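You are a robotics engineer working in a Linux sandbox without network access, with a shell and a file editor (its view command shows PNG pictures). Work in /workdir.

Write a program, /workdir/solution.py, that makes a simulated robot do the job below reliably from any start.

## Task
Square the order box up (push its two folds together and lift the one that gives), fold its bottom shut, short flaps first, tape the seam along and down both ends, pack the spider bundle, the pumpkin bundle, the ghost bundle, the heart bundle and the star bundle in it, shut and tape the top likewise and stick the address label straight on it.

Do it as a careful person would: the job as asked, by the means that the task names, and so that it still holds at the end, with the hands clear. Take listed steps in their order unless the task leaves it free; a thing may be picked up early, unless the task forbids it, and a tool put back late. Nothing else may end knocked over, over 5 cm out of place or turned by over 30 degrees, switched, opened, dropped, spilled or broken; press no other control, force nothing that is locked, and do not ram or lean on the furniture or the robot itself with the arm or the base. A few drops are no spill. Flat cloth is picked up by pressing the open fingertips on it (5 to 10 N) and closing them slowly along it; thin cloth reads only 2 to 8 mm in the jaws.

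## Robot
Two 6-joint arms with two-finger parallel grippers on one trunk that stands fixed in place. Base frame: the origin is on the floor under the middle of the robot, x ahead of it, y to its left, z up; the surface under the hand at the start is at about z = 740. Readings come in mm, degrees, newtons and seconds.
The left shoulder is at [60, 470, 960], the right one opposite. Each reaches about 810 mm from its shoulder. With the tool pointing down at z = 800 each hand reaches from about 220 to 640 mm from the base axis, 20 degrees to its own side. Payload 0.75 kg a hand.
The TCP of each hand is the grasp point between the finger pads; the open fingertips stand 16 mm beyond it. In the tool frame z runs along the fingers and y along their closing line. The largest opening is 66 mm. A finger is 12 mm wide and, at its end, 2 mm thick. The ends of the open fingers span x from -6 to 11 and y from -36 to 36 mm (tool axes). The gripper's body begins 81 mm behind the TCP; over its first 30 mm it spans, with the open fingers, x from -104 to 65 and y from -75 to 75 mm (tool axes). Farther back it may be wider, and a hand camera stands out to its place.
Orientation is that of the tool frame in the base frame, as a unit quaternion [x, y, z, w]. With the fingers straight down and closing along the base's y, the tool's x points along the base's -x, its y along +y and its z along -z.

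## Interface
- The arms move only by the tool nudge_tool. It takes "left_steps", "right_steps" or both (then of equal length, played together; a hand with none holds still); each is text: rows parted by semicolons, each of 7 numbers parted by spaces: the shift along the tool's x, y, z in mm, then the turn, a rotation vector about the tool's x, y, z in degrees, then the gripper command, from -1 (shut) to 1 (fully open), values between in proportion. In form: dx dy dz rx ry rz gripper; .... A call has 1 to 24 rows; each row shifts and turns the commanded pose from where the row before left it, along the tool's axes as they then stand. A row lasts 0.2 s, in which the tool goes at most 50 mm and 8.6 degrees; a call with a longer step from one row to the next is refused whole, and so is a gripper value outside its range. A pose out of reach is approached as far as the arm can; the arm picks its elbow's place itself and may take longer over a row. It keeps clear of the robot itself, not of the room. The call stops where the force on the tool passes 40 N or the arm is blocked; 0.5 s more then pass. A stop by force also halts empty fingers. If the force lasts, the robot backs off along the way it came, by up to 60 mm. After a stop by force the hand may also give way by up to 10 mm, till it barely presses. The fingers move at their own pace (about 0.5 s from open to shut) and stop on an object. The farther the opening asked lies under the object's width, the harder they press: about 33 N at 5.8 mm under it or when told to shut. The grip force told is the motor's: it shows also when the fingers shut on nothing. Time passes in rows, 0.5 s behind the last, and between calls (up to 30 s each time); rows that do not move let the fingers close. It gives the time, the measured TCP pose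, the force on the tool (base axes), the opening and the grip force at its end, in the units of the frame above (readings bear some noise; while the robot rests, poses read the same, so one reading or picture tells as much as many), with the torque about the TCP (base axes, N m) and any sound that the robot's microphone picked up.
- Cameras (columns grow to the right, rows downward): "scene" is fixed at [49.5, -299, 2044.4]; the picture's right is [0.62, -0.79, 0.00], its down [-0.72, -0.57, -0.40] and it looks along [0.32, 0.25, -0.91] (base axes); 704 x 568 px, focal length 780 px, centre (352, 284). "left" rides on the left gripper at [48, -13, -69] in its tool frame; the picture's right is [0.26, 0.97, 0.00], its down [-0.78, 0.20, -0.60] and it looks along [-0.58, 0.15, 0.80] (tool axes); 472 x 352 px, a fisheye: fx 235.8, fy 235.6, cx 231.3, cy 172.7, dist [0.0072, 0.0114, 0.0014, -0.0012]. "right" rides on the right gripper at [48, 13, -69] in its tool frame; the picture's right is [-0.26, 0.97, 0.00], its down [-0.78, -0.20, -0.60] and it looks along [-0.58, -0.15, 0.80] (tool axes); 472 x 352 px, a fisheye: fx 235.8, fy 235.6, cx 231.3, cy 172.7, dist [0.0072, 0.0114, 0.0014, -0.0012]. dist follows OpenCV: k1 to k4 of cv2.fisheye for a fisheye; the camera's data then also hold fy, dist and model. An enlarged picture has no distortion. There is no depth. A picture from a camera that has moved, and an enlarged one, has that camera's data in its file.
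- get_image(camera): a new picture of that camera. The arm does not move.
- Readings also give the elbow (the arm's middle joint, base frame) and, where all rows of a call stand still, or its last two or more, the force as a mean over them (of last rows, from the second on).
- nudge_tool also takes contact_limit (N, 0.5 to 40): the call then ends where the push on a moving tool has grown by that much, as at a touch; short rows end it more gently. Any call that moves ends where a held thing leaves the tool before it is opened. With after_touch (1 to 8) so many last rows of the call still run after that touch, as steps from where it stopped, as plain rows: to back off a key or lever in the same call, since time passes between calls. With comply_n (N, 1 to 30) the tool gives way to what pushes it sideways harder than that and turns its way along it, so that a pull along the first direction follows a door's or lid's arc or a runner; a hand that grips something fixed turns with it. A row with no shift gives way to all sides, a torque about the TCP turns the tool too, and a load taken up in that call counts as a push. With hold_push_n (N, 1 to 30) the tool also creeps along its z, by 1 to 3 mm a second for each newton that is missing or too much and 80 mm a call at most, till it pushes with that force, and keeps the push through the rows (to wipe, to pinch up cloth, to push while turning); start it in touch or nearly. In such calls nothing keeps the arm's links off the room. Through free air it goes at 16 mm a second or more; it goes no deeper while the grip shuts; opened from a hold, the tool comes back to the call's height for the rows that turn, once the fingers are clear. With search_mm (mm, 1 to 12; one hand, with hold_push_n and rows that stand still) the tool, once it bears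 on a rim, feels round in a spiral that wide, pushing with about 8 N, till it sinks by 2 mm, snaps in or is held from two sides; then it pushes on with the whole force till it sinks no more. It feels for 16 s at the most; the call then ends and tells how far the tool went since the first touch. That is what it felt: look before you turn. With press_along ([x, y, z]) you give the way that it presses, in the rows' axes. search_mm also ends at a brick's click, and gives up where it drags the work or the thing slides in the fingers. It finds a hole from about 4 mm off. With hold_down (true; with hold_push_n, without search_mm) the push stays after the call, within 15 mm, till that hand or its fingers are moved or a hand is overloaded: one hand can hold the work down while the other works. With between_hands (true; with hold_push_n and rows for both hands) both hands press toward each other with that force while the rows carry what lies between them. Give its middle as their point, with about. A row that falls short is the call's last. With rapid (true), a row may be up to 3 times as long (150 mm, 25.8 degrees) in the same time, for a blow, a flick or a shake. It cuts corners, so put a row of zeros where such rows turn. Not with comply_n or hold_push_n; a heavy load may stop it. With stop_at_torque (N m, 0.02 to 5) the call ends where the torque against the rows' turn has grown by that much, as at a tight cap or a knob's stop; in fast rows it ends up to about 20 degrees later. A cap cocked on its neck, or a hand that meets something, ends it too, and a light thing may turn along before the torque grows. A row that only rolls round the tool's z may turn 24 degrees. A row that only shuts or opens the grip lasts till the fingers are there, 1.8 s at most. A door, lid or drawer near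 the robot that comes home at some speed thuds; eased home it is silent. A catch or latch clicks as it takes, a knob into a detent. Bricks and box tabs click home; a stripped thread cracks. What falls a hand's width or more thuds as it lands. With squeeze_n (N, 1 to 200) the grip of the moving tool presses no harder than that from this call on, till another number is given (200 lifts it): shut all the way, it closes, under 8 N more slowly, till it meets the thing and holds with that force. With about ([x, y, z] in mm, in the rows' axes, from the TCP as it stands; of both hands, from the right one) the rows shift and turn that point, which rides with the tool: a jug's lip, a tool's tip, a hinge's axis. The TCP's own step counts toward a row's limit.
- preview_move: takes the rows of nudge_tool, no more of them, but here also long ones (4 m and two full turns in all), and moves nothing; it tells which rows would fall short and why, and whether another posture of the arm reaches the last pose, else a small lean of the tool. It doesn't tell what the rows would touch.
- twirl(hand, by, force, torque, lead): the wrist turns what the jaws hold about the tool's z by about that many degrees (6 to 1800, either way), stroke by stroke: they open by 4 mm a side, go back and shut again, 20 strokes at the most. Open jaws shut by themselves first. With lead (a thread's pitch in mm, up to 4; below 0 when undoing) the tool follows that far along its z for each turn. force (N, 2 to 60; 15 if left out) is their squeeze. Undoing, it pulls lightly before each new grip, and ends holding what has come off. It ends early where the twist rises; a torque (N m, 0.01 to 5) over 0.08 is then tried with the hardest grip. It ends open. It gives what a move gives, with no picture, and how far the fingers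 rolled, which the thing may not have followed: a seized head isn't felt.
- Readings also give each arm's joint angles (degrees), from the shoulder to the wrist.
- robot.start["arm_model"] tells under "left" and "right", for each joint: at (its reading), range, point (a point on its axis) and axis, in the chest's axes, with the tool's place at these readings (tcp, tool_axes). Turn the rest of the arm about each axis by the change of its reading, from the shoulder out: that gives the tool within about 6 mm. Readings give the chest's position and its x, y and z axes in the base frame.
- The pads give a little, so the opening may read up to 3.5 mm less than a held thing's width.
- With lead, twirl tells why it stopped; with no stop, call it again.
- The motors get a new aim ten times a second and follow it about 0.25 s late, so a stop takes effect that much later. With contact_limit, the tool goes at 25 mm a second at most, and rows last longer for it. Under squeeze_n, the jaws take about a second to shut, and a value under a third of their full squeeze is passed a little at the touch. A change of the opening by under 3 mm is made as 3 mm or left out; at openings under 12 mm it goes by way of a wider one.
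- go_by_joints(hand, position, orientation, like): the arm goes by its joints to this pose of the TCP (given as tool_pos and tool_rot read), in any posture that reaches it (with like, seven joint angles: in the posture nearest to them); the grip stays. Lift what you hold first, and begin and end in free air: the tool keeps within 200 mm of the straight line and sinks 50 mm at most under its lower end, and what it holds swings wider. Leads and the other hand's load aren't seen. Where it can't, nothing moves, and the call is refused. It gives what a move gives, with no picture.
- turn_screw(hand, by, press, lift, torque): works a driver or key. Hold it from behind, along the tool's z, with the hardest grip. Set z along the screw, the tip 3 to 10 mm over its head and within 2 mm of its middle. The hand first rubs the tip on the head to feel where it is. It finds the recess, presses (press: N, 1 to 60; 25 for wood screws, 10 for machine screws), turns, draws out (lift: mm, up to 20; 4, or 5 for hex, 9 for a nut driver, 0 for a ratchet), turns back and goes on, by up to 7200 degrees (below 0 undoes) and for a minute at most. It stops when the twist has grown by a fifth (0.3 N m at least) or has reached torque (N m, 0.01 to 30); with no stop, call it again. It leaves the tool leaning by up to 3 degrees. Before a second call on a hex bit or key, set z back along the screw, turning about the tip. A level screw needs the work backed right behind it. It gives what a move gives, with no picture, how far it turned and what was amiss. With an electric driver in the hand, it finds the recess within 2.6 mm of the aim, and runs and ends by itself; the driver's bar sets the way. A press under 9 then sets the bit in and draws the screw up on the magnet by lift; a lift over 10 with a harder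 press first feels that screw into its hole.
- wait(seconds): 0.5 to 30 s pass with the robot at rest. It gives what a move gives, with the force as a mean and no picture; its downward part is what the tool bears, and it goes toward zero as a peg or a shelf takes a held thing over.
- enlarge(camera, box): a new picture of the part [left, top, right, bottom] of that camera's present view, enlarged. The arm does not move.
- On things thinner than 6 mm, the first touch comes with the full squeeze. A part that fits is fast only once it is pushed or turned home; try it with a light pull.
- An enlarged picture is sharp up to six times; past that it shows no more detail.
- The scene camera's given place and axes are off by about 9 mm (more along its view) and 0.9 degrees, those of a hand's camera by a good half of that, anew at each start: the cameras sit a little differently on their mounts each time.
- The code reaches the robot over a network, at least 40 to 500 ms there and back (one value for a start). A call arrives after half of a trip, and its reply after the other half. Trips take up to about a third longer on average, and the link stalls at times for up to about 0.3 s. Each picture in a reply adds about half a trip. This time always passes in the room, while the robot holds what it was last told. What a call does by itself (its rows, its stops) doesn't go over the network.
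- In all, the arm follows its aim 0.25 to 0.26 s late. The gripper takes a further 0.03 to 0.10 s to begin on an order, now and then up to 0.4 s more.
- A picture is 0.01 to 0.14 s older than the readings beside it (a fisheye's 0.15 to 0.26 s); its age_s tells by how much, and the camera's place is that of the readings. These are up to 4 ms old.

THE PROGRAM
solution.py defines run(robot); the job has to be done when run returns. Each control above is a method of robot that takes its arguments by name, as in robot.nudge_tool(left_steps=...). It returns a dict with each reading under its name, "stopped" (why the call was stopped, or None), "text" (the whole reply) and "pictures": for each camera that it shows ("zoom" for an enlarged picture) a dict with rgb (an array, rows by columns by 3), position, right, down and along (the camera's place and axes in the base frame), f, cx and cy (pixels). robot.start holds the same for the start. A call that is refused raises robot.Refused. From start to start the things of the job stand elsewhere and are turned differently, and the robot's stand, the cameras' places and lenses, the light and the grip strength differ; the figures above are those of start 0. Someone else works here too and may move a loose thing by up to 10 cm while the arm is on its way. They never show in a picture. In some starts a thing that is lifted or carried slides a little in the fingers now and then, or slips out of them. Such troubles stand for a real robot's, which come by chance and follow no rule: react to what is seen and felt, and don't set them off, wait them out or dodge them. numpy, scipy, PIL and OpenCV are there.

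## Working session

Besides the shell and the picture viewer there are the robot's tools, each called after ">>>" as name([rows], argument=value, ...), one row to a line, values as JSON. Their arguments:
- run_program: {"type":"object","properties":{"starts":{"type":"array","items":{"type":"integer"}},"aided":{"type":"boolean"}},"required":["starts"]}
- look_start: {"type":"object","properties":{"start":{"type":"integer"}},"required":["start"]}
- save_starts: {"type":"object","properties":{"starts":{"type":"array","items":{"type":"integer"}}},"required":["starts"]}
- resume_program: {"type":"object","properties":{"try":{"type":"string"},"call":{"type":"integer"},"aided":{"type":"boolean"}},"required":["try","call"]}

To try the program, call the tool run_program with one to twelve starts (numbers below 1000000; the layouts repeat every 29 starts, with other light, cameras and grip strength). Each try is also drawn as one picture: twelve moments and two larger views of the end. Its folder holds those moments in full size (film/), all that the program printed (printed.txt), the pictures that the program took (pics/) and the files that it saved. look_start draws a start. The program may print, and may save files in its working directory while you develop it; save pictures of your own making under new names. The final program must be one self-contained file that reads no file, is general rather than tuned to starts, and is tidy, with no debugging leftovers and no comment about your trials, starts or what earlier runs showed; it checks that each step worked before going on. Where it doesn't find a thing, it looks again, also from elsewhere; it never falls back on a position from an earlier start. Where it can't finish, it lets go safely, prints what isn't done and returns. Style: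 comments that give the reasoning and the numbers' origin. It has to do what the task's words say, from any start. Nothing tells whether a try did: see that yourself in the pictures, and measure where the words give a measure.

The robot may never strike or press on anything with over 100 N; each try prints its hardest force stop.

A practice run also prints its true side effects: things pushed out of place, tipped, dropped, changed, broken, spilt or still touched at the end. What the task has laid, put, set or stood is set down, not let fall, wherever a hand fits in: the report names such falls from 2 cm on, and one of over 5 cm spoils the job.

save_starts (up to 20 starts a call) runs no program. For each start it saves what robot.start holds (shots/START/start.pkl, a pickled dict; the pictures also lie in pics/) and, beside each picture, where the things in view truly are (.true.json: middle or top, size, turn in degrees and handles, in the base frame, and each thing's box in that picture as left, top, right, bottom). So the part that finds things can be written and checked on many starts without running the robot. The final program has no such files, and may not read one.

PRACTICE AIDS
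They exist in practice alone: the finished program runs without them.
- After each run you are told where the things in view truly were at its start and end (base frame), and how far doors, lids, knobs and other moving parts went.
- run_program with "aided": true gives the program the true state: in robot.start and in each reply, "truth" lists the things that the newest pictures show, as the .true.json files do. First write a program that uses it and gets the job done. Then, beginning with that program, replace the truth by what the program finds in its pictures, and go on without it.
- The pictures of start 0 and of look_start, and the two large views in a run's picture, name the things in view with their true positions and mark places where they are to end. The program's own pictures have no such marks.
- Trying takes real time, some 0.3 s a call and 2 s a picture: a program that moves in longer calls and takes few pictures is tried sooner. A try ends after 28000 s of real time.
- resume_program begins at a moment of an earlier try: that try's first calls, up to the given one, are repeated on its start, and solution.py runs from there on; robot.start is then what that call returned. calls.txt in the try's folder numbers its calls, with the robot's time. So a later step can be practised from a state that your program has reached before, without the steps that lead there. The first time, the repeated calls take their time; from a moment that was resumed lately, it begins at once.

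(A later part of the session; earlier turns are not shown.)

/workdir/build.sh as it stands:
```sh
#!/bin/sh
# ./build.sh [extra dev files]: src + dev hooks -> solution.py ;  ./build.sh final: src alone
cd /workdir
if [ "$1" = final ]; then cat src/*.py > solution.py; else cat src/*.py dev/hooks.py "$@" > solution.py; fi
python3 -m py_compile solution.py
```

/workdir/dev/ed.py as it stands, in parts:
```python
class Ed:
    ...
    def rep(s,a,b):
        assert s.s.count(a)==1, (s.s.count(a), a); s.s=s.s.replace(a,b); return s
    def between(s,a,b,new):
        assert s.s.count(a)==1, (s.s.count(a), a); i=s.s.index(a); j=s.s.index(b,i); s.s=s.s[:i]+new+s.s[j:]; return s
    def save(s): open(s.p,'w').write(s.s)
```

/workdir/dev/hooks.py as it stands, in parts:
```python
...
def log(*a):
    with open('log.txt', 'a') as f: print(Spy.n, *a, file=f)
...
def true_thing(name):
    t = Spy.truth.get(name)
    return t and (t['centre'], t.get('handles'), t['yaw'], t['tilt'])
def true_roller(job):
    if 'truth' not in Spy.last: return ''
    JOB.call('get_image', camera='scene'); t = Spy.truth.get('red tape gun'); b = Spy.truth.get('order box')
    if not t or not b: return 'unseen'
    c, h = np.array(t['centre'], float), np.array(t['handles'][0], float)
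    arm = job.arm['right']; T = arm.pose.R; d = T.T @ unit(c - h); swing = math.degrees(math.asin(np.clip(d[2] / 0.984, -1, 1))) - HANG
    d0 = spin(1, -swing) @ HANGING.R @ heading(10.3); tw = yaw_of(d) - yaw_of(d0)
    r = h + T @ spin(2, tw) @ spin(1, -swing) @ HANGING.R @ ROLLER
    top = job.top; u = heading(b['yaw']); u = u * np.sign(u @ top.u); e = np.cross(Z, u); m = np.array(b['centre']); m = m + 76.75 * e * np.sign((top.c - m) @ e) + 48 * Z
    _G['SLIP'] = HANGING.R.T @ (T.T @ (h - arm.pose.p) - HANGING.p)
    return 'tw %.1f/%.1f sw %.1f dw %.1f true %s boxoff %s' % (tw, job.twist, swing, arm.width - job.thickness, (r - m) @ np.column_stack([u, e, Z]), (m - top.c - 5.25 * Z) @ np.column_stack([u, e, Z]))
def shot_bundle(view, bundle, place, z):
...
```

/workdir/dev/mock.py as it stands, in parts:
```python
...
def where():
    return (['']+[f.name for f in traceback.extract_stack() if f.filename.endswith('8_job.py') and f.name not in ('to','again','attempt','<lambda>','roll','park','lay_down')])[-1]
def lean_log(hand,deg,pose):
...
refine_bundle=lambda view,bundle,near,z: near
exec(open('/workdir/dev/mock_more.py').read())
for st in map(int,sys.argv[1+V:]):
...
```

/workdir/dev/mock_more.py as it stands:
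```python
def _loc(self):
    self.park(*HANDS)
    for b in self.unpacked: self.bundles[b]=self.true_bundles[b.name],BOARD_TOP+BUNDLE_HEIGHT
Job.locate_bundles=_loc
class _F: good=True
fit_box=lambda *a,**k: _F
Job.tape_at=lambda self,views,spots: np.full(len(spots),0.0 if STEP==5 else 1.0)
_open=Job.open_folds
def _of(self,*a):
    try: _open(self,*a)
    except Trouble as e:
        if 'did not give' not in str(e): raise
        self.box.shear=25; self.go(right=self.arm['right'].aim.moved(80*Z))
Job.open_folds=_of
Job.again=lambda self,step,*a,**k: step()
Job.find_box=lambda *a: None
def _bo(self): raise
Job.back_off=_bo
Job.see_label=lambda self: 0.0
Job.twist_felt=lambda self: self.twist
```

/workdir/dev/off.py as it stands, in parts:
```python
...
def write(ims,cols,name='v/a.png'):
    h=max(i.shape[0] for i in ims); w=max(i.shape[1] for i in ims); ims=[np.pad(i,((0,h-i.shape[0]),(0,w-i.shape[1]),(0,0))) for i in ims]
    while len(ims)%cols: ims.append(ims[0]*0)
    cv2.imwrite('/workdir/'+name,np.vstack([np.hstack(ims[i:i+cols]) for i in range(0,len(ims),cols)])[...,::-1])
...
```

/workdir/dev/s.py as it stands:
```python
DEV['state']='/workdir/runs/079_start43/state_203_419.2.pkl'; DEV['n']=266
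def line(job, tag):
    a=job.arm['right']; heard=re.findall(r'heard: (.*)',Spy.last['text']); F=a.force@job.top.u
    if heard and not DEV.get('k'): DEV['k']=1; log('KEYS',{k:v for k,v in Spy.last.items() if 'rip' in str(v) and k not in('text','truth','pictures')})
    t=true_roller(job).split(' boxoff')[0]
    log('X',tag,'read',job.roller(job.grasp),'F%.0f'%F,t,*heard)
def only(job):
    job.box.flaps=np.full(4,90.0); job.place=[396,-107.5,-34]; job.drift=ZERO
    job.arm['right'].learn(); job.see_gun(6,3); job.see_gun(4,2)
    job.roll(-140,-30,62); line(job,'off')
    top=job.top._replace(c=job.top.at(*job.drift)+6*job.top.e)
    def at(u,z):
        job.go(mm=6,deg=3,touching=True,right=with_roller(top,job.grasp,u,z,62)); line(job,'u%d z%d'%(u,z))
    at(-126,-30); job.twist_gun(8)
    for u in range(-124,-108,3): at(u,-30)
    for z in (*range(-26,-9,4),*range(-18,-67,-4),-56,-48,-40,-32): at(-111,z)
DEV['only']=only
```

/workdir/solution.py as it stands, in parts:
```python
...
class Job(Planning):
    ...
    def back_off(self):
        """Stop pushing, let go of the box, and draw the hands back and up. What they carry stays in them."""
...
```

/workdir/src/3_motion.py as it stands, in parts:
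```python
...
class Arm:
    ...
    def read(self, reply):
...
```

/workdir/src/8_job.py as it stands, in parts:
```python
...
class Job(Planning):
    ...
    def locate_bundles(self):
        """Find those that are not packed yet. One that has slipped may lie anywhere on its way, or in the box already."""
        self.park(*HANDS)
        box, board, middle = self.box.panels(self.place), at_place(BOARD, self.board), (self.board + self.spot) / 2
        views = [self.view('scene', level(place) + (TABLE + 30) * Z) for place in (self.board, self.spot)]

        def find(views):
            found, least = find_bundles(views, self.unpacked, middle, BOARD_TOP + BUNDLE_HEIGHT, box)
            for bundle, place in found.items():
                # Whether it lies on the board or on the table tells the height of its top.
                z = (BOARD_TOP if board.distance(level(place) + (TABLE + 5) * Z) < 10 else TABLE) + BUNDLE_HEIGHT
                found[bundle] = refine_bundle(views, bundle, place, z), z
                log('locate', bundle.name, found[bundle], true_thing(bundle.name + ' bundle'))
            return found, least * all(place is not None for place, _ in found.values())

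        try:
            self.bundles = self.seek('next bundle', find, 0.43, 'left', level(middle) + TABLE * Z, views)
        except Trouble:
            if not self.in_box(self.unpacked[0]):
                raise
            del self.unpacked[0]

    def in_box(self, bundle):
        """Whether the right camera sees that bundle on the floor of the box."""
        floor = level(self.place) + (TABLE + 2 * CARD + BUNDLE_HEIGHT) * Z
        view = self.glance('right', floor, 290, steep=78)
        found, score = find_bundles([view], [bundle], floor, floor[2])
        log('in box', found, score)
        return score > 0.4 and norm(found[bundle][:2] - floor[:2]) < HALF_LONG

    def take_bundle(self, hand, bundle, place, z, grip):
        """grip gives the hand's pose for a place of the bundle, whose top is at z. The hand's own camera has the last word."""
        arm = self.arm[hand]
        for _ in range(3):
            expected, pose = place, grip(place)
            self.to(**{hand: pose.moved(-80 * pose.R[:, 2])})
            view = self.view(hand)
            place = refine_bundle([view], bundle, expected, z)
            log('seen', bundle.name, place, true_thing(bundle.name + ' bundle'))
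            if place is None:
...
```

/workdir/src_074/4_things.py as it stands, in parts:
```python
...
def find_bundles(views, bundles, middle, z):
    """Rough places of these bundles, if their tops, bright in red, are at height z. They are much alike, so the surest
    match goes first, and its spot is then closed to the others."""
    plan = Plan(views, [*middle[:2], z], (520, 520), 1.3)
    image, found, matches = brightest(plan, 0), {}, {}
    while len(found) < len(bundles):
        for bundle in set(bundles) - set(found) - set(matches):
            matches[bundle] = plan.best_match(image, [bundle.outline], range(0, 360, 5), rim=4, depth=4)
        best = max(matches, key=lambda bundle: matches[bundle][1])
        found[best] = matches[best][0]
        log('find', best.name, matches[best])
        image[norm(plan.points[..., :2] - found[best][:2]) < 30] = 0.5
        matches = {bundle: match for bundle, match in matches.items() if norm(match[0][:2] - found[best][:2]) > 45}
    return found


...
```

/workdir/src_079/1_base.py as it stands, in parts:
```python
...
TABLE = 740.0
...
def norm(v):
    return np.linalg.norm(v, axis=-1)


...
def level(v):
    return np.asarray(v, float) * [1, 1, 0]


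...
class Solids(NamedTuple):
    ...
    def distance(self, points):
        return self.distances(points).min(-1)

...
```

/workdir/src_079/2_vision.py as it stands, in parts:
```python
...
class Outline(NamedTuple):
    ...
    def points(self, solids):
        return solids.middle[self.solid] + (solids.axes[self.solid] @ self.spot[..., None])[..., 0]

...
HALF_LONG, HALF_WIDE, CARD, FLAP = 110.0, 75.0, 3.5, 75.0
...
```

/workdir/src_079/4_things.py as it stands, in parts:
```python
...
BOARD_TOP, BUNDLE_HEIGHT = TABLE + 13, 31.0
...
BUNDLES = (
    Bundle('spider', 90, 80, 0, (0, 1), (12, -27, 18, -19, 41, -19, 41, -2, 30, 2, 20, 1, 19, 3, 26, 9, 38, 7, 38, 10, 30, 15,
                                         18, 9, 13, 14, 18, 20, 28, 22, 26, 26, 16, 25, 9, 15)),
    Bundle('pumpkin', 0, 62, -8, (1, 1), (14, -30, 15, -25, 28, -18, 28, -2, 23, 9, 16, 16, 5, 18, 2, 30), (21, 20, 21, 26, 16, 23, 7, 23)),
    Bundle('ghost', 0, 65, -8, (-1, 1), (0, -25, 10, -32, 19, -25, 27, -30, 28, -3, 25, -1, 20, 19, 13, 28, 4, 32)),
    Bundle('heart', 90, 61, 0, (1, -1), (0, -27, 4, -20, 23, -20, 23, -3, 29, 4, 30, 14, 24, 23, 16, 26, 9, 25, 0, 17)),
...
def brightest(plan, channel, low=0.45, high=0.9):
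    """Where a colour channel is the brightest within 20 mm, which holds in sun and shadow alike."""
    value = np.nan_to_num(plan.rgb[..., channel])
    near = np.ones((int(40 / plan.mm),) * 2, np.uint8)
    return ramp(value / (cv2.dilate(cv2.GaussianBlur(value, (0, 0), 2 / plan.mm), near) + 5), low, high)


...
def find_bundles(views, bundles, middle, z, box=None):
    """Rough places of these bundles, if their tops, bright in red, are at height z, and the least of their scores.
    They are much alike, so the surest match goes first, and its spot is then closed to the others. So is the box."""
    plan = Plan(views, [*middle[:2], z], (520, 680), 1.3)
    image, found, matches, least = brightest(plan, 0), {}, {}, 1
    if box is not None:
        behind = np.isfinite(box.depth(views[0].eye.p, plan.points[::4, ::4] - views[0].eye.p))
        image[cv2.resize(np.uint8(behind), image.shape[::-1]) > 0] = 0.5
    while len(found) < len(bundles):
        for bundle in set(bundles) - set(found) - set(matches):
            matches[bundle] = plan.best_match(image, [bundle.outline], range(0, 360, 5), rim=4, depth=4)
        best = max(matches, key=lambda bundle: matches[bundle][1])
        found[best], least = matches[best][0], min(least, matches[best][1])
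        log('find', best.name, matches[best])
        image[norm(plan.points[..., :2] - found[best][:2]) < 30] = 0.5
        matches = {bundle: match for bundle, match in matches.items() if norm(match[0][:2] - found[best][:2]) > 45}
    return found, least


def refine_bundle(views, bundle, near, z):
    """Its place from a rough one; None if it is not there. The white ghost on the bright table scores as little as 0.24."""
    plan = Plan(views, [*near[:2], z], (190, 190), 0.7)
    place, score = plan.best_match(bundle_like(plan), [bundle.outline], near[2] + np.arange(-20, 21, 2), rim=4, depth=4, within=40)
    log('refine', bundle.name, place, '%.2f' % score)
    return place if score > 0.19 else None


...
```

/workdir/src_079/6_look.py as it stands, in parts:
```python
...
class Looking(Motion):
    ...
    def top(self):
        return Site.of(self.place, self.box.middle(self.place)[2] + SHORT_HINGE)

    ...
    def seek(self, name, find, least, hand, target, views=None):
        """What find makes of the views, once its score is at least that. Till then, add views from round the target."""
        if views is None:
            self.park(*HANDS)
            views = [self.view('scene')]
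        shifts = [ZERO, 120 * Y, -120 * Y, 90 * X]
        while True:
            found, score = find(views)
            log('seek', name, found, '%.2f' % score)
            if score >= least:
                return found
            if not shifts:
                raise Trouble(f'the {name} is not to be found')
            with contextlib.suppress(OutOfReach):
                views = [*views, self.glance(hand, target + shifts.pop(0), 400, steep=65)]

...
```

```bash
cd /workdir; grep -h KEYS runs/*/log.txt | tail -2; ls runs | tail -5; grep -n "log(\|say(\|peek(\|shot(\|shot_all(\|shot_bundle(\|lean_log(" src/*.py | grep -v "^src/[^:]*:[0-9]*: *\(log\|say\|peek\|shot\|shot_all\|shot_bundle\|lean_log\)(" ; grep -n "def best_match" -A32 src/2_vision.py; cat dev/ed.py
```

```text
278 KEYS {'heard': 'rip'}
079_start43
079_start48
079_start55
080_start43
081_start43
src/2_vision.py:57:    return np.log((rgb[..., a] + 8) / (rgb[..., b] + 8))
src/3_motion.py:242:                    if margin < 25: log('  margin', margin)
src/4_things.py:148:    shade = np.log(plan.rgb.mean(-1) + 8)
233:    def best_match(self, image, polygons, yaws, rim=14, depth=200, within=math.inf):
234-        """Place (x, y, yaw) and score (1 at best) where the image is 0 on a rim round the polygons, and 1 that deep in.
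235-        It is sought within so many mm of the plan's middle."""
236-        image = np.nan_to_num(2 * image - 1).astype(np.float32)
237-        allowed = (norm(self.points - self.points.mean((0, 1))) < within).astype(np.uint8)
238-        r = int((max(norm(polygon).max() for polygon in polygons) + rim) / self.mm) + 2
239-        inside = np.zeros((8 * r + 4, 8 * r + 4), np.uint8)         # drawn four times as fine
240-        for polygon in polygons:
241-            cv2.fillPoly(inside, [(4 * (polygon / self.mm + r) + 1.5).round().astype(np.int32)], 1)
242-        around = (cv2.distanceTransform(1 - inside, cv2.DIST_L2, 5) < 4 * rim / self.mm) & (inside == 0)
243-        inside = inside * (cv2.distanceTransform(inside, cv2.DIST_L2, 5) < 4 * depth / self.mm)
244-        kernel = cv2.resize(8 * (inside / inside.sum() - around / around.sum()), None, fx=0.25, fy=0.25, interpolation=cv2.INTER_AREA)
245-        best = (None, -2)
246-        for yaw in yaws:
247-            turned = cv2.warpAffine(kernel, cv2.getRotationMatrix2D((r, r), -float(yaw), 1), kernel.shape)
248-            _, score, _, at = cv2.minMaxLoc(cv2.filter2D(image, -1, turned, borderType=cv2.BORDER_CONSTANT), allowed)
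249-            if score > best[1]:
250-                best = (np.array([*self.point(*at)[:2], yaw]), score)
251-        return best
252-
253-
254-def at_place(solids, place):
255-    return solids.placed(np.array([*place[:2], 0]), spin(2, place[2]))
256-
257-
258-def refine(views, solids, likeness, place):
259-    """The place (x, y, yaw) of a thing from its outline, starting some mm off; None if the outline does not show."""
260-    fit = fit_outline(views, lambda x: at_place(solids, x), lambda x: [view.eye for view in views], likeness,
261-                      place, np.diag([15.0, 15.0, 6.0]) ** 2, reaches=(13, 8, 5, 3, 3))
262-    return fit.x if fit.good else None
263-
264-
265-# ---------------------------------------------------------------- what is known of the robot's errors and the box
class Ed:
    def __init__(s,p): s.p='/workdir/src/'+p; s.s=open(s.p).read()
    def rep(s,a,b):
        assert s.s.count(a)==1, (s.s.count(a), a); s.s=s.s.replace(a,b); return s
    def between(s,a,b,new):
        assert s.s.count(a)==1, (s.s.count(a), a); i=s.s.index(a); j=s.s.index(b,i); s.s=s.s[:i]+new+s.s[j:]; return s
    def save(s): open(s.p,'w').write(s.s)
```

```bash
cd /workdir; grep -E "^[0-9]+ (find|refine|locate|seek|in box|=====|held|seen|how)|trying again|STOP" runs/079_start34/log.txt | sed -n '/===== 9/,/===== 11/p' | cut -c1-220; grep -hE "^[0-9]+ find " runs/079_*/log.txt | awk '{print $3, $NF}' | tr -d ')' | awk '{s[$1]=s[$1]" "sprintf("%.2f",$2)} END{for(k in s) print k, s[k]}'; grep -hE "^[0-9]+ refine " runs/079_*/log.txt | awk '{s[$3]=s[$3]" "$NF} END{for(k in s) print k, s[k]}'
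```

```text
760 ===== 9 pack the heart bundle
760 how (0, 23, 0, 0) 8.95
763 refine heart [300.4 256.1 268. ] 0.78
763 seen heart [300.4 256.1 268. ] ([304.0, 254.0, 769.0], None, -92.0, 0)
767   STOP stopped in row 5 (left hand): the held thing left the tool; the commanded pose is now the measured one
767 stopped in row 5 (left hand): the held thing left the tool; the commanded pose is now the measured one; trying again ['attempt', 'hand_over', 'take_bundle']
774 find_box/park l [ 270  660 1001] err [-0.5 -0.1  1. ] F [ 0  0 -2] w 0 q [-43 -15 114   1  78 -43]
776 find_box/park r [ 272 -656 1002] err [1.9 4.  1.9] F [ 2 -2  1] w 66 q [-44 -14 113   5  79 -44]
781 locate_bundles/park l [ 268  661 1004] err [-1.6  0.9  4.4] F [-1 -1 -3] w 66 q [-43 -15 114   0  78 -43]
782 locate_bundles/park r [ 273 -662 1004] err [ 2.9 -2.   3.9] F [ 2 -2  1] w 66 q [-43 -14 112   4  79 -43]
784 find star (array([294.7, 161.4, 270. ]), 0.6383607983589172)
784 find heart (array([151.7,  73. ,  90. ]), 0.30441218614578247)
784 refine star [294.2 160.9 268. ] 0.69
784 locate star (array([294.2, 160.9, 268. ]), 784.0) ([301.0, 160.0, 769.0], None, -92.0, 0)
784 refine heart [151.2  80.2  90. ] 0.12
784 locate heart (None, 771.0) ([200.0, 237.0, 755.0], None, -32.0, 180)
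784 seek next bundle {Bundle(name='star', closing=0, length=54, flat=-7, slot=(-1, -1), half=(0, -20, 18, -27, 17, -19, 21, -18, 21, -2, 29, 7, 10, 12, 0, 27), only_right=()): (array([294.2, 160.9, 268. ]), 784.0), Bundl
787 find star (array([294.7, 160.1, 270. ]), 0.6917020082473755)
787 find heart (array([198.5, 238.1, 145. ]), 0.3294738531112671)
787 refine star [294.9 160.3 268. ] 0.71
787 locate star (array([294.9, 160.3, 268. ]), 784.0) ([301.0, 160.0, 769.0], None, -92.0, 0)
787 refine heart [195.9 235.5 147. ] 0.50
787 locate heart (array([195.9, 235.5, 147. ]), 771.0) ([200.0, 237.0, 755.0], None, -32.0, 180)
787 seek next bundle {Bundle(name='star', closing=0, length=54, flat=-7, slot=(-1, -1), half=(0, -20, 18, -27, 17, -19, 21, -18, 21, -2, 29, 7, 10, 12, 0, 27), only_right=()): (array([294.9, 160.3, 268. ]), 784.0), Bundl
790 find star (array([294.7, 160.1, 270. ]), 0.6917020082473755)
790 find heart (array([198.5, 238.1, 145. ]), 0.3294738531112671)
790 refine star [294.9 160.3 268. ] 0.71
790 locate star (array([294.9, 160.3, 268. ]), 784.0) ([301.0, 160.0, 769.0], None, -92.0, 0)
790 refine heart [195.9 235.5 147. ] 0.50
790 locate heart (array([195.9, 235.5, 147. ]), 771.0) ([200.0, 237.0, 755.0], None, -32.0, 180)
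790 seek next bundle {Bundle(name='star', closing=0, length=54, flat=-7, slot=(-1, -1), half=(0, -20, 18, -27, 17, -19, 21, -18, 21, -2, 29, 7, 10, 12, 0, 27), only_right=()): (array([294.9, 160.3, 268. ]), 784.0), Bundl
793 find star (array([294.7, 160.1, 270. ]), 0.6776323318481445)
793 find heart (array([198.5, 238.1, 145. ]), 0.3294738531112671)
793 refine star [294.9 159.6 268. ] 0.70
793 locate star (array([294.9, 159.6, 268. ]), 784.0) ([301.0, 160.0, 769.0], None, -92.0, 0)
793 refine heart [195.9 235.5 147. ] 0.50
793 locate heart (array([195.9, 235.5, 147. ]), 771.0) ([200.0, 237.0, 755.0], None, -32.0, 180)
793 seek next bundle {Bundle(name='star', closing=0, length=54, flat=-7, slot=(-1, -1), half=(0, -20, 18, -27, 17, -19, 21, -18, 21, -2, 29, 7, 10, 12, 0, 27), only_right=()): (array([294.9, 159.6, 268. ]), 784.0), Bundl
796 find star (array([294.7, 160.1, 270. ]), 0.6776323318481445)
796 find heart (array([198.5, 238.1, 145. ]), 0.3294738531112671)
796 refine star [294.9 159.6 268. ] 0.70
796 locate star (array([294.9, 159.6, 268. ]), 784.0) ([301.0, 160.0, 769.0], None, -92.0, 0)
796 refine heart [195.9 235.5 147. ] 0.50
796 locate heart (array([195.9, 235.5, 147. ]), 771.0) ([200.0, 237.0, 755.0], None, -32.0, 180)
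796 seek next bundle {Bundle(name='star', closing=0, length=54, flat=-7, slot=(-1, -1), half=(0, -20, 18, -27, 17, -19, 21, -18, 21, -2, 29, 7, 10, 12, 0, 27), only_right=()): (array([294.9, 159.6, 268. ]), 784.0), Bundl
799 find heart (array([ 383.9, -240.5,  105. ]), 0.42128339409828186)
799 in box {Bundle(name='heart', closing=90, length=61, flat=0, slot=(1, -1), half=(0, -27, 4, -20, 23, -20, 23, -3, 29, 4, 30, 14, 24, 23, 16, 26, 9, 25, 0, 17), only_right=()): array([ 383.9, -240.5,  105. ])} 0.421283
799 ===== 10 pack the star bundle
799 how (0, 23, 0, 0) 8.95
802 refine star [295.1 160.4 268. ] 0.54
802 seen star [295.1 160.4 268. ] ([301.0, 160.0, 769.0], None, -92.0, 0)
810 held 52.0 ([302.0, 160.0, 838.0], None, -91.0, 0)
820 refine star [299.5  43.   90. ] 0.67
820 seen star [299.5  43.   90. ] ([306.0, 45.0, 755.0], None, 91.0, 0)
824 held 39.6 ([296.0, 42.0, 815.0], None, 89.0, 1)
843 ===== 11 fold the top shut
spider  0.74 0.63 0.67 0.67 0.66 0.55 0.72 0.72 0.71 0.63 0.53
star  0.80 0.80 0.71 0.79 0.65 0.65 0.64 0.69 0.69 0.68 0.68 0.70 0.71 0.78 0.69 0.81 0.73 0.70
pumpkin  0.76 0.64 0.68 0.73 0.67 0.67 0.71 0.69 0.67 0.72 0.72 0.71 0.70
ghost  0.80 0.80 0.73 0.79 0.66 0.67 0.70 0.70 0.70 0.79 0.83 0.74 0.69
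heart  0.80 0.80 0.74 0.75 0.44 0.44 0.30 0.33 0.33 0.33 0.33 0.42 0.72 0.72 0.75 0.73 0.77 0.76 0.70
spider  0.77 0.65 0.57 0.75 0.58 0.56 0.71 0.63 0.56 0.74 0.64 0.55 0.63 0.56 0.57 0.64 0.40 0.59 0.76 0.62 0.52 0.52 0.73 0.61 0.60 0.77 0.67 0.51 0.73 0.69 0.52 0.64 0.54 0.59
star  0.83 0.83 0.61 0.65 0.79 0.59 0.70 0.83 0.62 0.70 0.70 0.70 0.69 0.71 0.71 0.70 0.70 0.54 0.67 0.78 0.78 0.60 0.65 0.79 0.72 0.58 0.73 0.48 0.67 0.82 0.46 0.54 0.80 0.68 0.73 0.76 0.66 0.69
pumpkin  0.77 0.71 0.55 0.48 0.60 0.55 0.72 0.69 0.59 0.76 0.72 0.60 0.71 0.70 0.65 0.56 0.75 0.68 0.74 0.55 0.67 0.69 0.71 0.64 0.73 0.69 0.55 0.75 0.64 0.36 0.78 0.66 0.61 0.74 0.72 0.62
ghost  0.84 0.84 0.64 0.55 0.82 0.77 0.53 0.82 0.76 0.57 0.71 0.70 0.70 0.55 0.76 0.76 0.69 0.47 0.79 0.65 0.40 0.82 0.71 0.38 0.85 0.66 0.31 0.82 0.72 0.51 0.76 0.70 0.53
heart  0.83 0.83 0.47 0.56 0.82 0.69 0.61 0.80 0.79 0.63 0.46 0.46 0.78 0.12 0.50 0.50 0.50 0.50 0.79 0.79 0.74 0.68 0.79 0.76 0.53 0.75 0.66 0.56 0.80 0.77 0.47 0.83 0.65 0.66 0.78 0.73 0.62
```

```bash
cd /workdir; python3 - <<'E'
exec(open('/workdir/dev/ed.py').read())
Ed('4_things.py').rep('''    """Rough places of these bundles, if their tops, bright in red, are at height z, and the least of their scores.''','''    """Rough places and scores of these bundles, if their tops, bright in red, are at height z.''')\
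.rep("image, found, matches, least = brightest(plan, 0), {}, {}, 1","image, found, matches = brightest(plan, 0), {}, {}")\
.rep("found[best], least = matches[best][0], min(least, matches[best][1])","found[best], taken = matches[best], matches[best][0][:2]")\
.rep("plan.points[..., :2] - found[best][:2]) < 30","plan.points[..., :2] - taken) < 30")\
.rep("norm(match[0][:2] - found[best][:2]) > 45}\n    return found, least","norm(match[0][:2] - taken) > 45}\n    return found")\
.rep("def refine_bundle(views, bundle, near, z):","def refine_bundle(views, bundle, near, z, least=0.19):")\
.rep("return place if score > 0.19 else None","return place if score > least else None").save()
Ed('8_job.py').between("            found, least = find_bundles(","        except Trouble:\n            if not self.in_box",'''            found = {}
            for bundle, (place, score) in find_bundles(views, self.unpacked, middle, BOARD_TOP + BUNDLE_HEIGHT, box).items():
                # Whether it lies on the board or on the table tells the height of its top.
                z = (BOARD_TOP if board.distance(level(place) + (TABLE + 5) * Z) < 10 else TABLE) + BUNDLE_HEIGHT
                # On the board they score over 0.5. A weaker match has to make up for it when it is refined.
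                place = refine_bundle(views, bundle, place, z, 0.19 if score > 0.43 else 0.42)
                log('locate', bundle.name, place, z, true_thing(bundle.name + ' bundle'))
                if place is not None:
                    found[bundle] = place, z
            return found, self.unpacked[0] in found

        try:
            self.bundles = self.seek('next bundle', find, True, 'left', level(middle) + TABLE * Z, views)
''').between("        found, score = find_bundles([view], [bundle]","\n    def take_bundle",'''        packed = [other for other in BUNDLES if other not in self.unpacked]
        place, score = find_bundles([view], [*packed, bundle], floor, floor[2])[bundle]
        log('in box', place, score)
        return score > 0.4 and norm(place[:2] - floor[:2]) < HALF_LONG
''').rep('''"""Whether the right camera sees that bundle on the floor of the box."""''','''"""Whether the right camera sees that bundle on the floor of the box, besides those packed before."""''').save()
Ed('6_look.py').rep("log('seek', name, found, '%.2f' % score)","log('seek', name, len(found) if isinstance(found, dict) else found, '%.2f' % score)").save()
E
grep -n "find_bundles" src/*.py
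for s in 30 34 36; do n=$(grep -n "have missed the" runs/079_start$s/log.txt | head -1 | cut -d: -f1); echo "== $s"; sed -n "$((n-16)),$((n))p" runs/079_start$s/log.txt | cut -c1-200;  sed -n "$n,\$p" runs/079_start$s/log.txt | grep -m1 locate\ ; done
```

```text
src/4_things.py:118:def find_bundles(views, bundles, middle, z, box=None):
src/8_job.py:687:            for bundle, (place, score) in find_bundles(views, self.unpacked, middle, BOARD_TOP + BUNDLE_HEIGHT, box).items():
src/8_job.py:709:        place, score = find_bundles([view], [*packed, bundle], floor, floor[2])[bundle]
== 30
383 take_bundle/grip l [570 162 767] err [ 2.9 -0.2  2.2] F [-5  4  3] w 54 q [ 35  48  71 -18  43  43]
384 hand_over/take_bundle l [567 164 826] err [ 0.1  1.9 -8.6] F [-1  0 -3] w 54 q [ 35  43  69 -15  51  40]
384 held 54.1 ([558.0, 164.0, 828.0], None, 92.0, 1)
385 hand_over/lay_down l [371  86 830] err [-0.8 -0.6  4.3] F [ 1 -1  2] w 54 q [ 60  35  82 -23  64  98]
386 lay_down/settle l [371  87 825] err [-1.   0.1 -0.5] F [ 1 -1  0] w 54 q [ 60  36  82 -24  64  98]
387 hand_over/lay_down l [371  85 768] err [-0.8 -2.3  2.4] F [-1 -1  1] w 54 q [ 60  42  83 -25  57 101]
388 hand_over/lay_down l [372  85 755] err [-0.1 -1.9  4.3] F [-1  0  2] w 54 q [ 60  43  83 -26  56 103]
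389 lay_down/grip l [372  85 755] err [-0.3 -2.3  3.6] F [ 0 -1  2] w 66 q [ 60  43  84 -26  56 103]
390 hand_over/lay_down l [371  85 840] err [-1.1 -1.9 -0.6] F [ 0  1 -2] w 66 q [ 60  35  81 -23  66  97]
392 attempt/stow l [ 326  271 1003] err [-3.8  1.2  2.5] F [ 3 -1 -1] w 66 q [ -4  -4 143  90  79  36]
393 stow/take_bundle r [340  70 835] err [-3.2  0.3  3.5] F [-3 -6  1] w 66 q [ 67  44  65 -16  49  49]
394 refine pumpkin [358.1  76.7 120. ] 0.55
394 seen pumpkin [358.1  76.7 120. ] ([366.0, 78.0, 755.0], None, 122.0, 0)
395 stow/take_bundle r [358  76 791] err [ 1.2 -0.3  0.6] F [-3 -7  1] w 66 q [ 66  51  62 -16  46  48]
396 stow/take_bundle r [369  83 756] err [-0.7 -0.2 -1.7] F [-4 -7  1] w 66 q [ 65  57  56 -16  45  47]
397 take_bundle/grip r [370  84 756] err [ 0.6  0.6 -1.9] F [-3 -7  2] w 0 q [ 65  57  56 -16  45  47]
397 the fingers have missed the pumpkin bundle; trying again ['attempt', 'stow', 'take_bundle']
417 locate heart (array([648.3, 164.8,  92. ]), 784.0) ([656.0, 167.0, 769.0], None, 92.0, 0)
== 34
601 hand_over/take_bundle l [483 197 830] err [-1.9  0.1 -4.5] F [ 1  0 -3] w 42 q [ 24  32  89  27  52 -83]
601 held 41.9 ([494.0, 202.0, 832.0], None, -92.0, 12)
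602 hand_over/lay_down l [303  38 830] err [-3.4 -2.5  3.8] F [ 0 -1  1] w 42 q [ 70  31  91 -28  51  87]
603 lay_down/settle l [308  41 826] err [ 1.8  0.7 -0.1] F [-1  2  1] w 42 q [ 69  32  91 -28  51  85]
604 hand_over/lay_down l [307  39 766] err [ 0.7 -1.4  0.5] F [ 0 -1  1] w 42 q [ 69  38  93 -31  43  91]
605 hand_over/lay_down l [308  38 761] err [ 1.7 -2.  10.3] F [-4  8 14] w 42 q [ 69  39  93 -32  42  92]
606 lay_down/grip l [309  38 762] err [ 2.8 -2.2 11.2] F [ 1 -2  0] w 66 q [ 69  39  93 -33  42  92]
607 hand_over/lay_down l [306  36 839] err [-0.2 -3.9 -2.1] F [ 0  1 -2] w 66 q [ 70  31  90 -27  52  84]
609 attempt/stow l [325 272 998] err [-5.5  1.7 -2.4] F [ 3  1 -2] w 66 q [ -3  -1 141  84  80  41]
611 stow/take_bundle r [270  42 825] err [-2.   2.4 -6.4] F [ 0 -2  1] w 66 q [ 76  43  70 -24  63  88]
612 refine spider [295.3  41.6  -2. ] 0.55
612 seen spider [295.3  41.6  -2. ] ([303.0, 44.0, 755.0], None, -2.0, 0)
613 stow/take_bundle r [285  43 791] err [-0.7  1.5  1.3] F [-2 -4  1] w 66 q [ 74  47  68 -23  60  89]
614 take_bundle/settle r [287  42 789] err [ 1.3  0.4 -0.7] F [-2 -6  1] w 66 q [ 74  47  69 -23  59  89]
615 stow/take_bundle r [301  42 759] err [1.  0.5 1.5] F [-2 -5  2] w 66 q [ 72  51  67 -24  57  89]
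616 take_bundle/grip r [303  44 759] err [3.  3.  1.1] F [0 2 1] w 0 q [ 72  52  67 -24  56  89]
616 the fingers have missed the spider bundle; trying again ['attempt', 'stow', 'take_bundle']
637 locate ghost (array([389.8, 157.7, 268. ]), 784.0) ([395.0, 157.0, 769.0], None, -92.0, 0)
== 36
468 stow/settle r [ 426 -177  836] err [-1.2 -1.4 -3.6] F [-2 -1  0] w 43 q [ 47  23 104 -27  42  73]
469 stow/settle r [ 429 -173  841] err [1.2 2.3 1.4] F [0 1 1] w 43 q [ 47  22 103 -28  42  73]
470 attempt/stow r [ 428 -176  787] err [ 0.4 -1.2  2.1] F [0 1 1] w 43 q [ 47  29 105 -32  35  79]
471 attempt/stow r [ 429 -176  772] err [ 1.2 -1.2  1.9] F [0 1 1] w 43 q [ 47  31 105 -34  33  81]
472 stow/grip r [ 430 -178  771] err [ 2.4 -2.5  1.4] F [1 1 1] w 66 q [ 47  31 105 -35  33  82]
473 attempt/stow r [ 427 -173  962] err [-0.6  2.   2. ] F [ 0  0 -3] w 66 q [ 47  13  93 -20  61  61]
474   peek front [ 474. -181.  787.] yaw -98.0 tilt 90 bt=0 b=93 fb=90 ft=0 lt=0 l=87 rt=-0 r=87
474 stowed u -4 e 32 z [743.0, 774.0] yaw 96 tilt 0
475 ===== 7 pack the pumpkin bundle
475 how (180, 23, 0, 180) 8.95
477 hand_over/take_bundle l [482 118 836] err [ 1.   2.5 -2.3] F [-3  3  0] w 66 q [ 45  34  84 -19  46  53]
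478 refine pumpkin [514.4 109.9 262. ] 0.68
478 seen pumpkin [514.4 109.9 262. ] ([519.0, 109.0, 769.0], None, -98.0, 0)
479 hand_over/take_bundle l [499 112 797] err [ 0.1 -0.5 -0.2] F [-4  3  1] w 66 q [ 44  40  80 -19  42  52]
480 hand_over/take_bundle l [512 110 764] err [-0.2 -0.2 -0.6] F [-4  4  2] w 66 q [ 43  45  78 -20  39  52]
481 take_bundle/grip l [514 109 765] err [ 1.1 -1.  -0.3] F [-2  2  1] w 0 q [ 43  45  77 -20  40  52]
481 the fingers have missed the pumpkin bundle; trying again ['attempt', 'hand_over', 'take_bundle']
500 locate heart (array([421.9, 122.7, 263. ]), 784.0) ([425.0, 122.0, 769.0], None, -98.0, 0)
```

```bash
cd /workdir; for p in "30 pumpkin" "34 spider" "36 pumpkin"; do set -- $p; n=$(grep -n "have missed the $2" runs/079_start$1/log.txt | head -1 | cut -d: -f1); sed -n "$n,\$p" runs/079_start$1/log.txt | grep -m1 "locate $2" | cut -c1-200; done; ls runs/079_start30/ | head -30; grep -iE "moved|slip|someone|drop|fell" runs/079_start3[046]/*.txt -l
```

```text
417 locate pumpkin (array([420.4,   7.3,  95. ]), 771.0) ([427.0, 7.0, 755.0], None, 96.0, 0)
637 locate spider (array([346.3,  17.7,   0. ]), 771.0) ([352.0, 17.0, 755.0], None, -1.0, 0)
500 locate pumpkin (array([600.6,  80.4, 248. ]), 784.0) ([606.0, 79.0, 769.0], None, -111.0, 0)
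calls.txt
film
film.png
fit_006_s.jpg
fit_017_l.jpg
fit_030_r.jpg
fit_036_l.jpg
fit_036_r.jpg
fit_036_s.jpg
fit_042_l.jpg
fit_042_r.jpg
fit_042_s.jpg
fit_047_l.jpg
fit_047_r.jpg
fit_047_s.jpg
fit_069_s.jpg
fit_076_l.jpg
fit_076_s.jpg
fit_085_r.jpg
fit_085_s.jpg
fit_089_r.jpg
fit_089_s.jpg
fit_100_r.jpg
fit_100_s.jpg
fit_107_l.jpg
fit_107_r.jpg
fit_107_s.jpg
fit_118_l.jpg
fit_118_r.jpg
fit_118_s.jpg
```

```bash
cd /workdir; python3 - <<'E'
p='dev/hooks.py'; s=open(p).read()
s=s.replace("sw %.1f dw %.1f true","sw %.1f w %.1f true").replace("arm.width - job.thickness","arm.width"); open(p,'w').write(s)
p='dev/mock_more.py'; s=open(p).read()
s=s.replace("Job.twist_felt=lambda self: self.twist","""_lr=Job.lead_roller
def _l(self,*a):
    r=_lr(self,*a); self.heard='rip'; return r
Job.lead_roller=_l"""); open(p,'w').write(s)
open('dev/s.py','w').write("DEV['times']=9\n")
open('dev/strip.py','w').write('''"""src without the development lines -> stdout"""
import re,glob,ast
out=[]
for f in sorted(glob.glob('/workdir/src/*.py')):
    for l in open(f).read().split('\\n')[:-1]:
        if re.match(r'\\s*(if margin < 25: )?(log|say|peek|shot|shot_all|shot_bundle|lean_log)\\(',l): continue
        out.append(l)
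s='\\n'.join(out).rstrip()+'\\n'
s=s.replace("except Trouble as trouble:\\n                self.back_off()","except Trouble:\\n                self.back_off()")
print(s,end='')
''')
open('build.sh','w').write('''#!/bin/sh
# ./build.sh [extra dev files]: src + dev hooks -> solution.py ;  ./build.sh final: src alone, without the development lines
cd /workdir
if [ "$1" = final ]; then python3 dev/strip.py > solution.py; else cat src/*.py dev/hooks.py "$@" > solution.py; fi
python3 -m py_compile solution.py
''')
p='src/1_base.py'; s=open(p).read()
s='''"""Square up an order box, shut and tape its bottom, pack five bundles, shut and tape its top, and label it.

The arms are soft and their readings some mm and degrees off, and so are the cameras' given places. A Kalman filter
(Rig) therefore learns these errors, along with the place of the box, from the box's outline in the pictures, and all
moves are planned in the coordinates that it gives. Forces come from commanding beyond what is touched.

Units are mm, degrees and newtons. The sizes of the things were measured in pictures, the arms' links come from their
model, and the angles and forces for card and tape from how these behave in the hands.
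"""
'''+s.lstrip('\n'); open(p,'w').write(s)
E
./build.sh final && wc -l solution.py && grep -n "traceback\|as trouble" solution.py; python3 -m pyflakes solution.py 2>&1 | head; (python3 dev/mock.py 8 14 > /tmp/m1 2>&1 &  python3 dev/mock.py 19 26 > /tmp/m2 2>&1; wait; cat /tmp/m1 /tmp/m2 | cut -c1-600)
```

```text
2582 solution.py
2578:        except Trouble as trouble:
python3.13: No module named pyflakes
8  rows 3753 34s 4/hold_flaps/l/lean=4 4/tape_along/l/lean=3 4/lead_roller/arms=-16 6/carry_open_box/l/lean=5 11/carry_open_box/l/lean=5 12/tape_along/l/lean=3 12/lead_roller/arms=-16 13/lay_label/arms=-23
14  rows 3547 15s 4/lead_roller/arms=-9 6/take_bundle/l/near=-20 6/hand_over/l/near=-14 12/lead_roller/arms=-8 13/lay_label/arms=-32
19  rows 3566 25s 4/lead_roller/arms=-10 12/lead_roller/arms=-10 13/lay_label/arms=-30
26  rows 3627 30s 6/carry_open_box/l/lean=4 11/carry_open_box/l/lean=4 12/lead_roller/arms=0 13/lay_label/arms=-34
```

```bash
cd /workdir; ./build.sh dev/s.py; rm -rf src_082; cp -r src src_082; df -h /workdir | tail -1
```

```text
/dev/vda        252G   15G   67G  19% /
```

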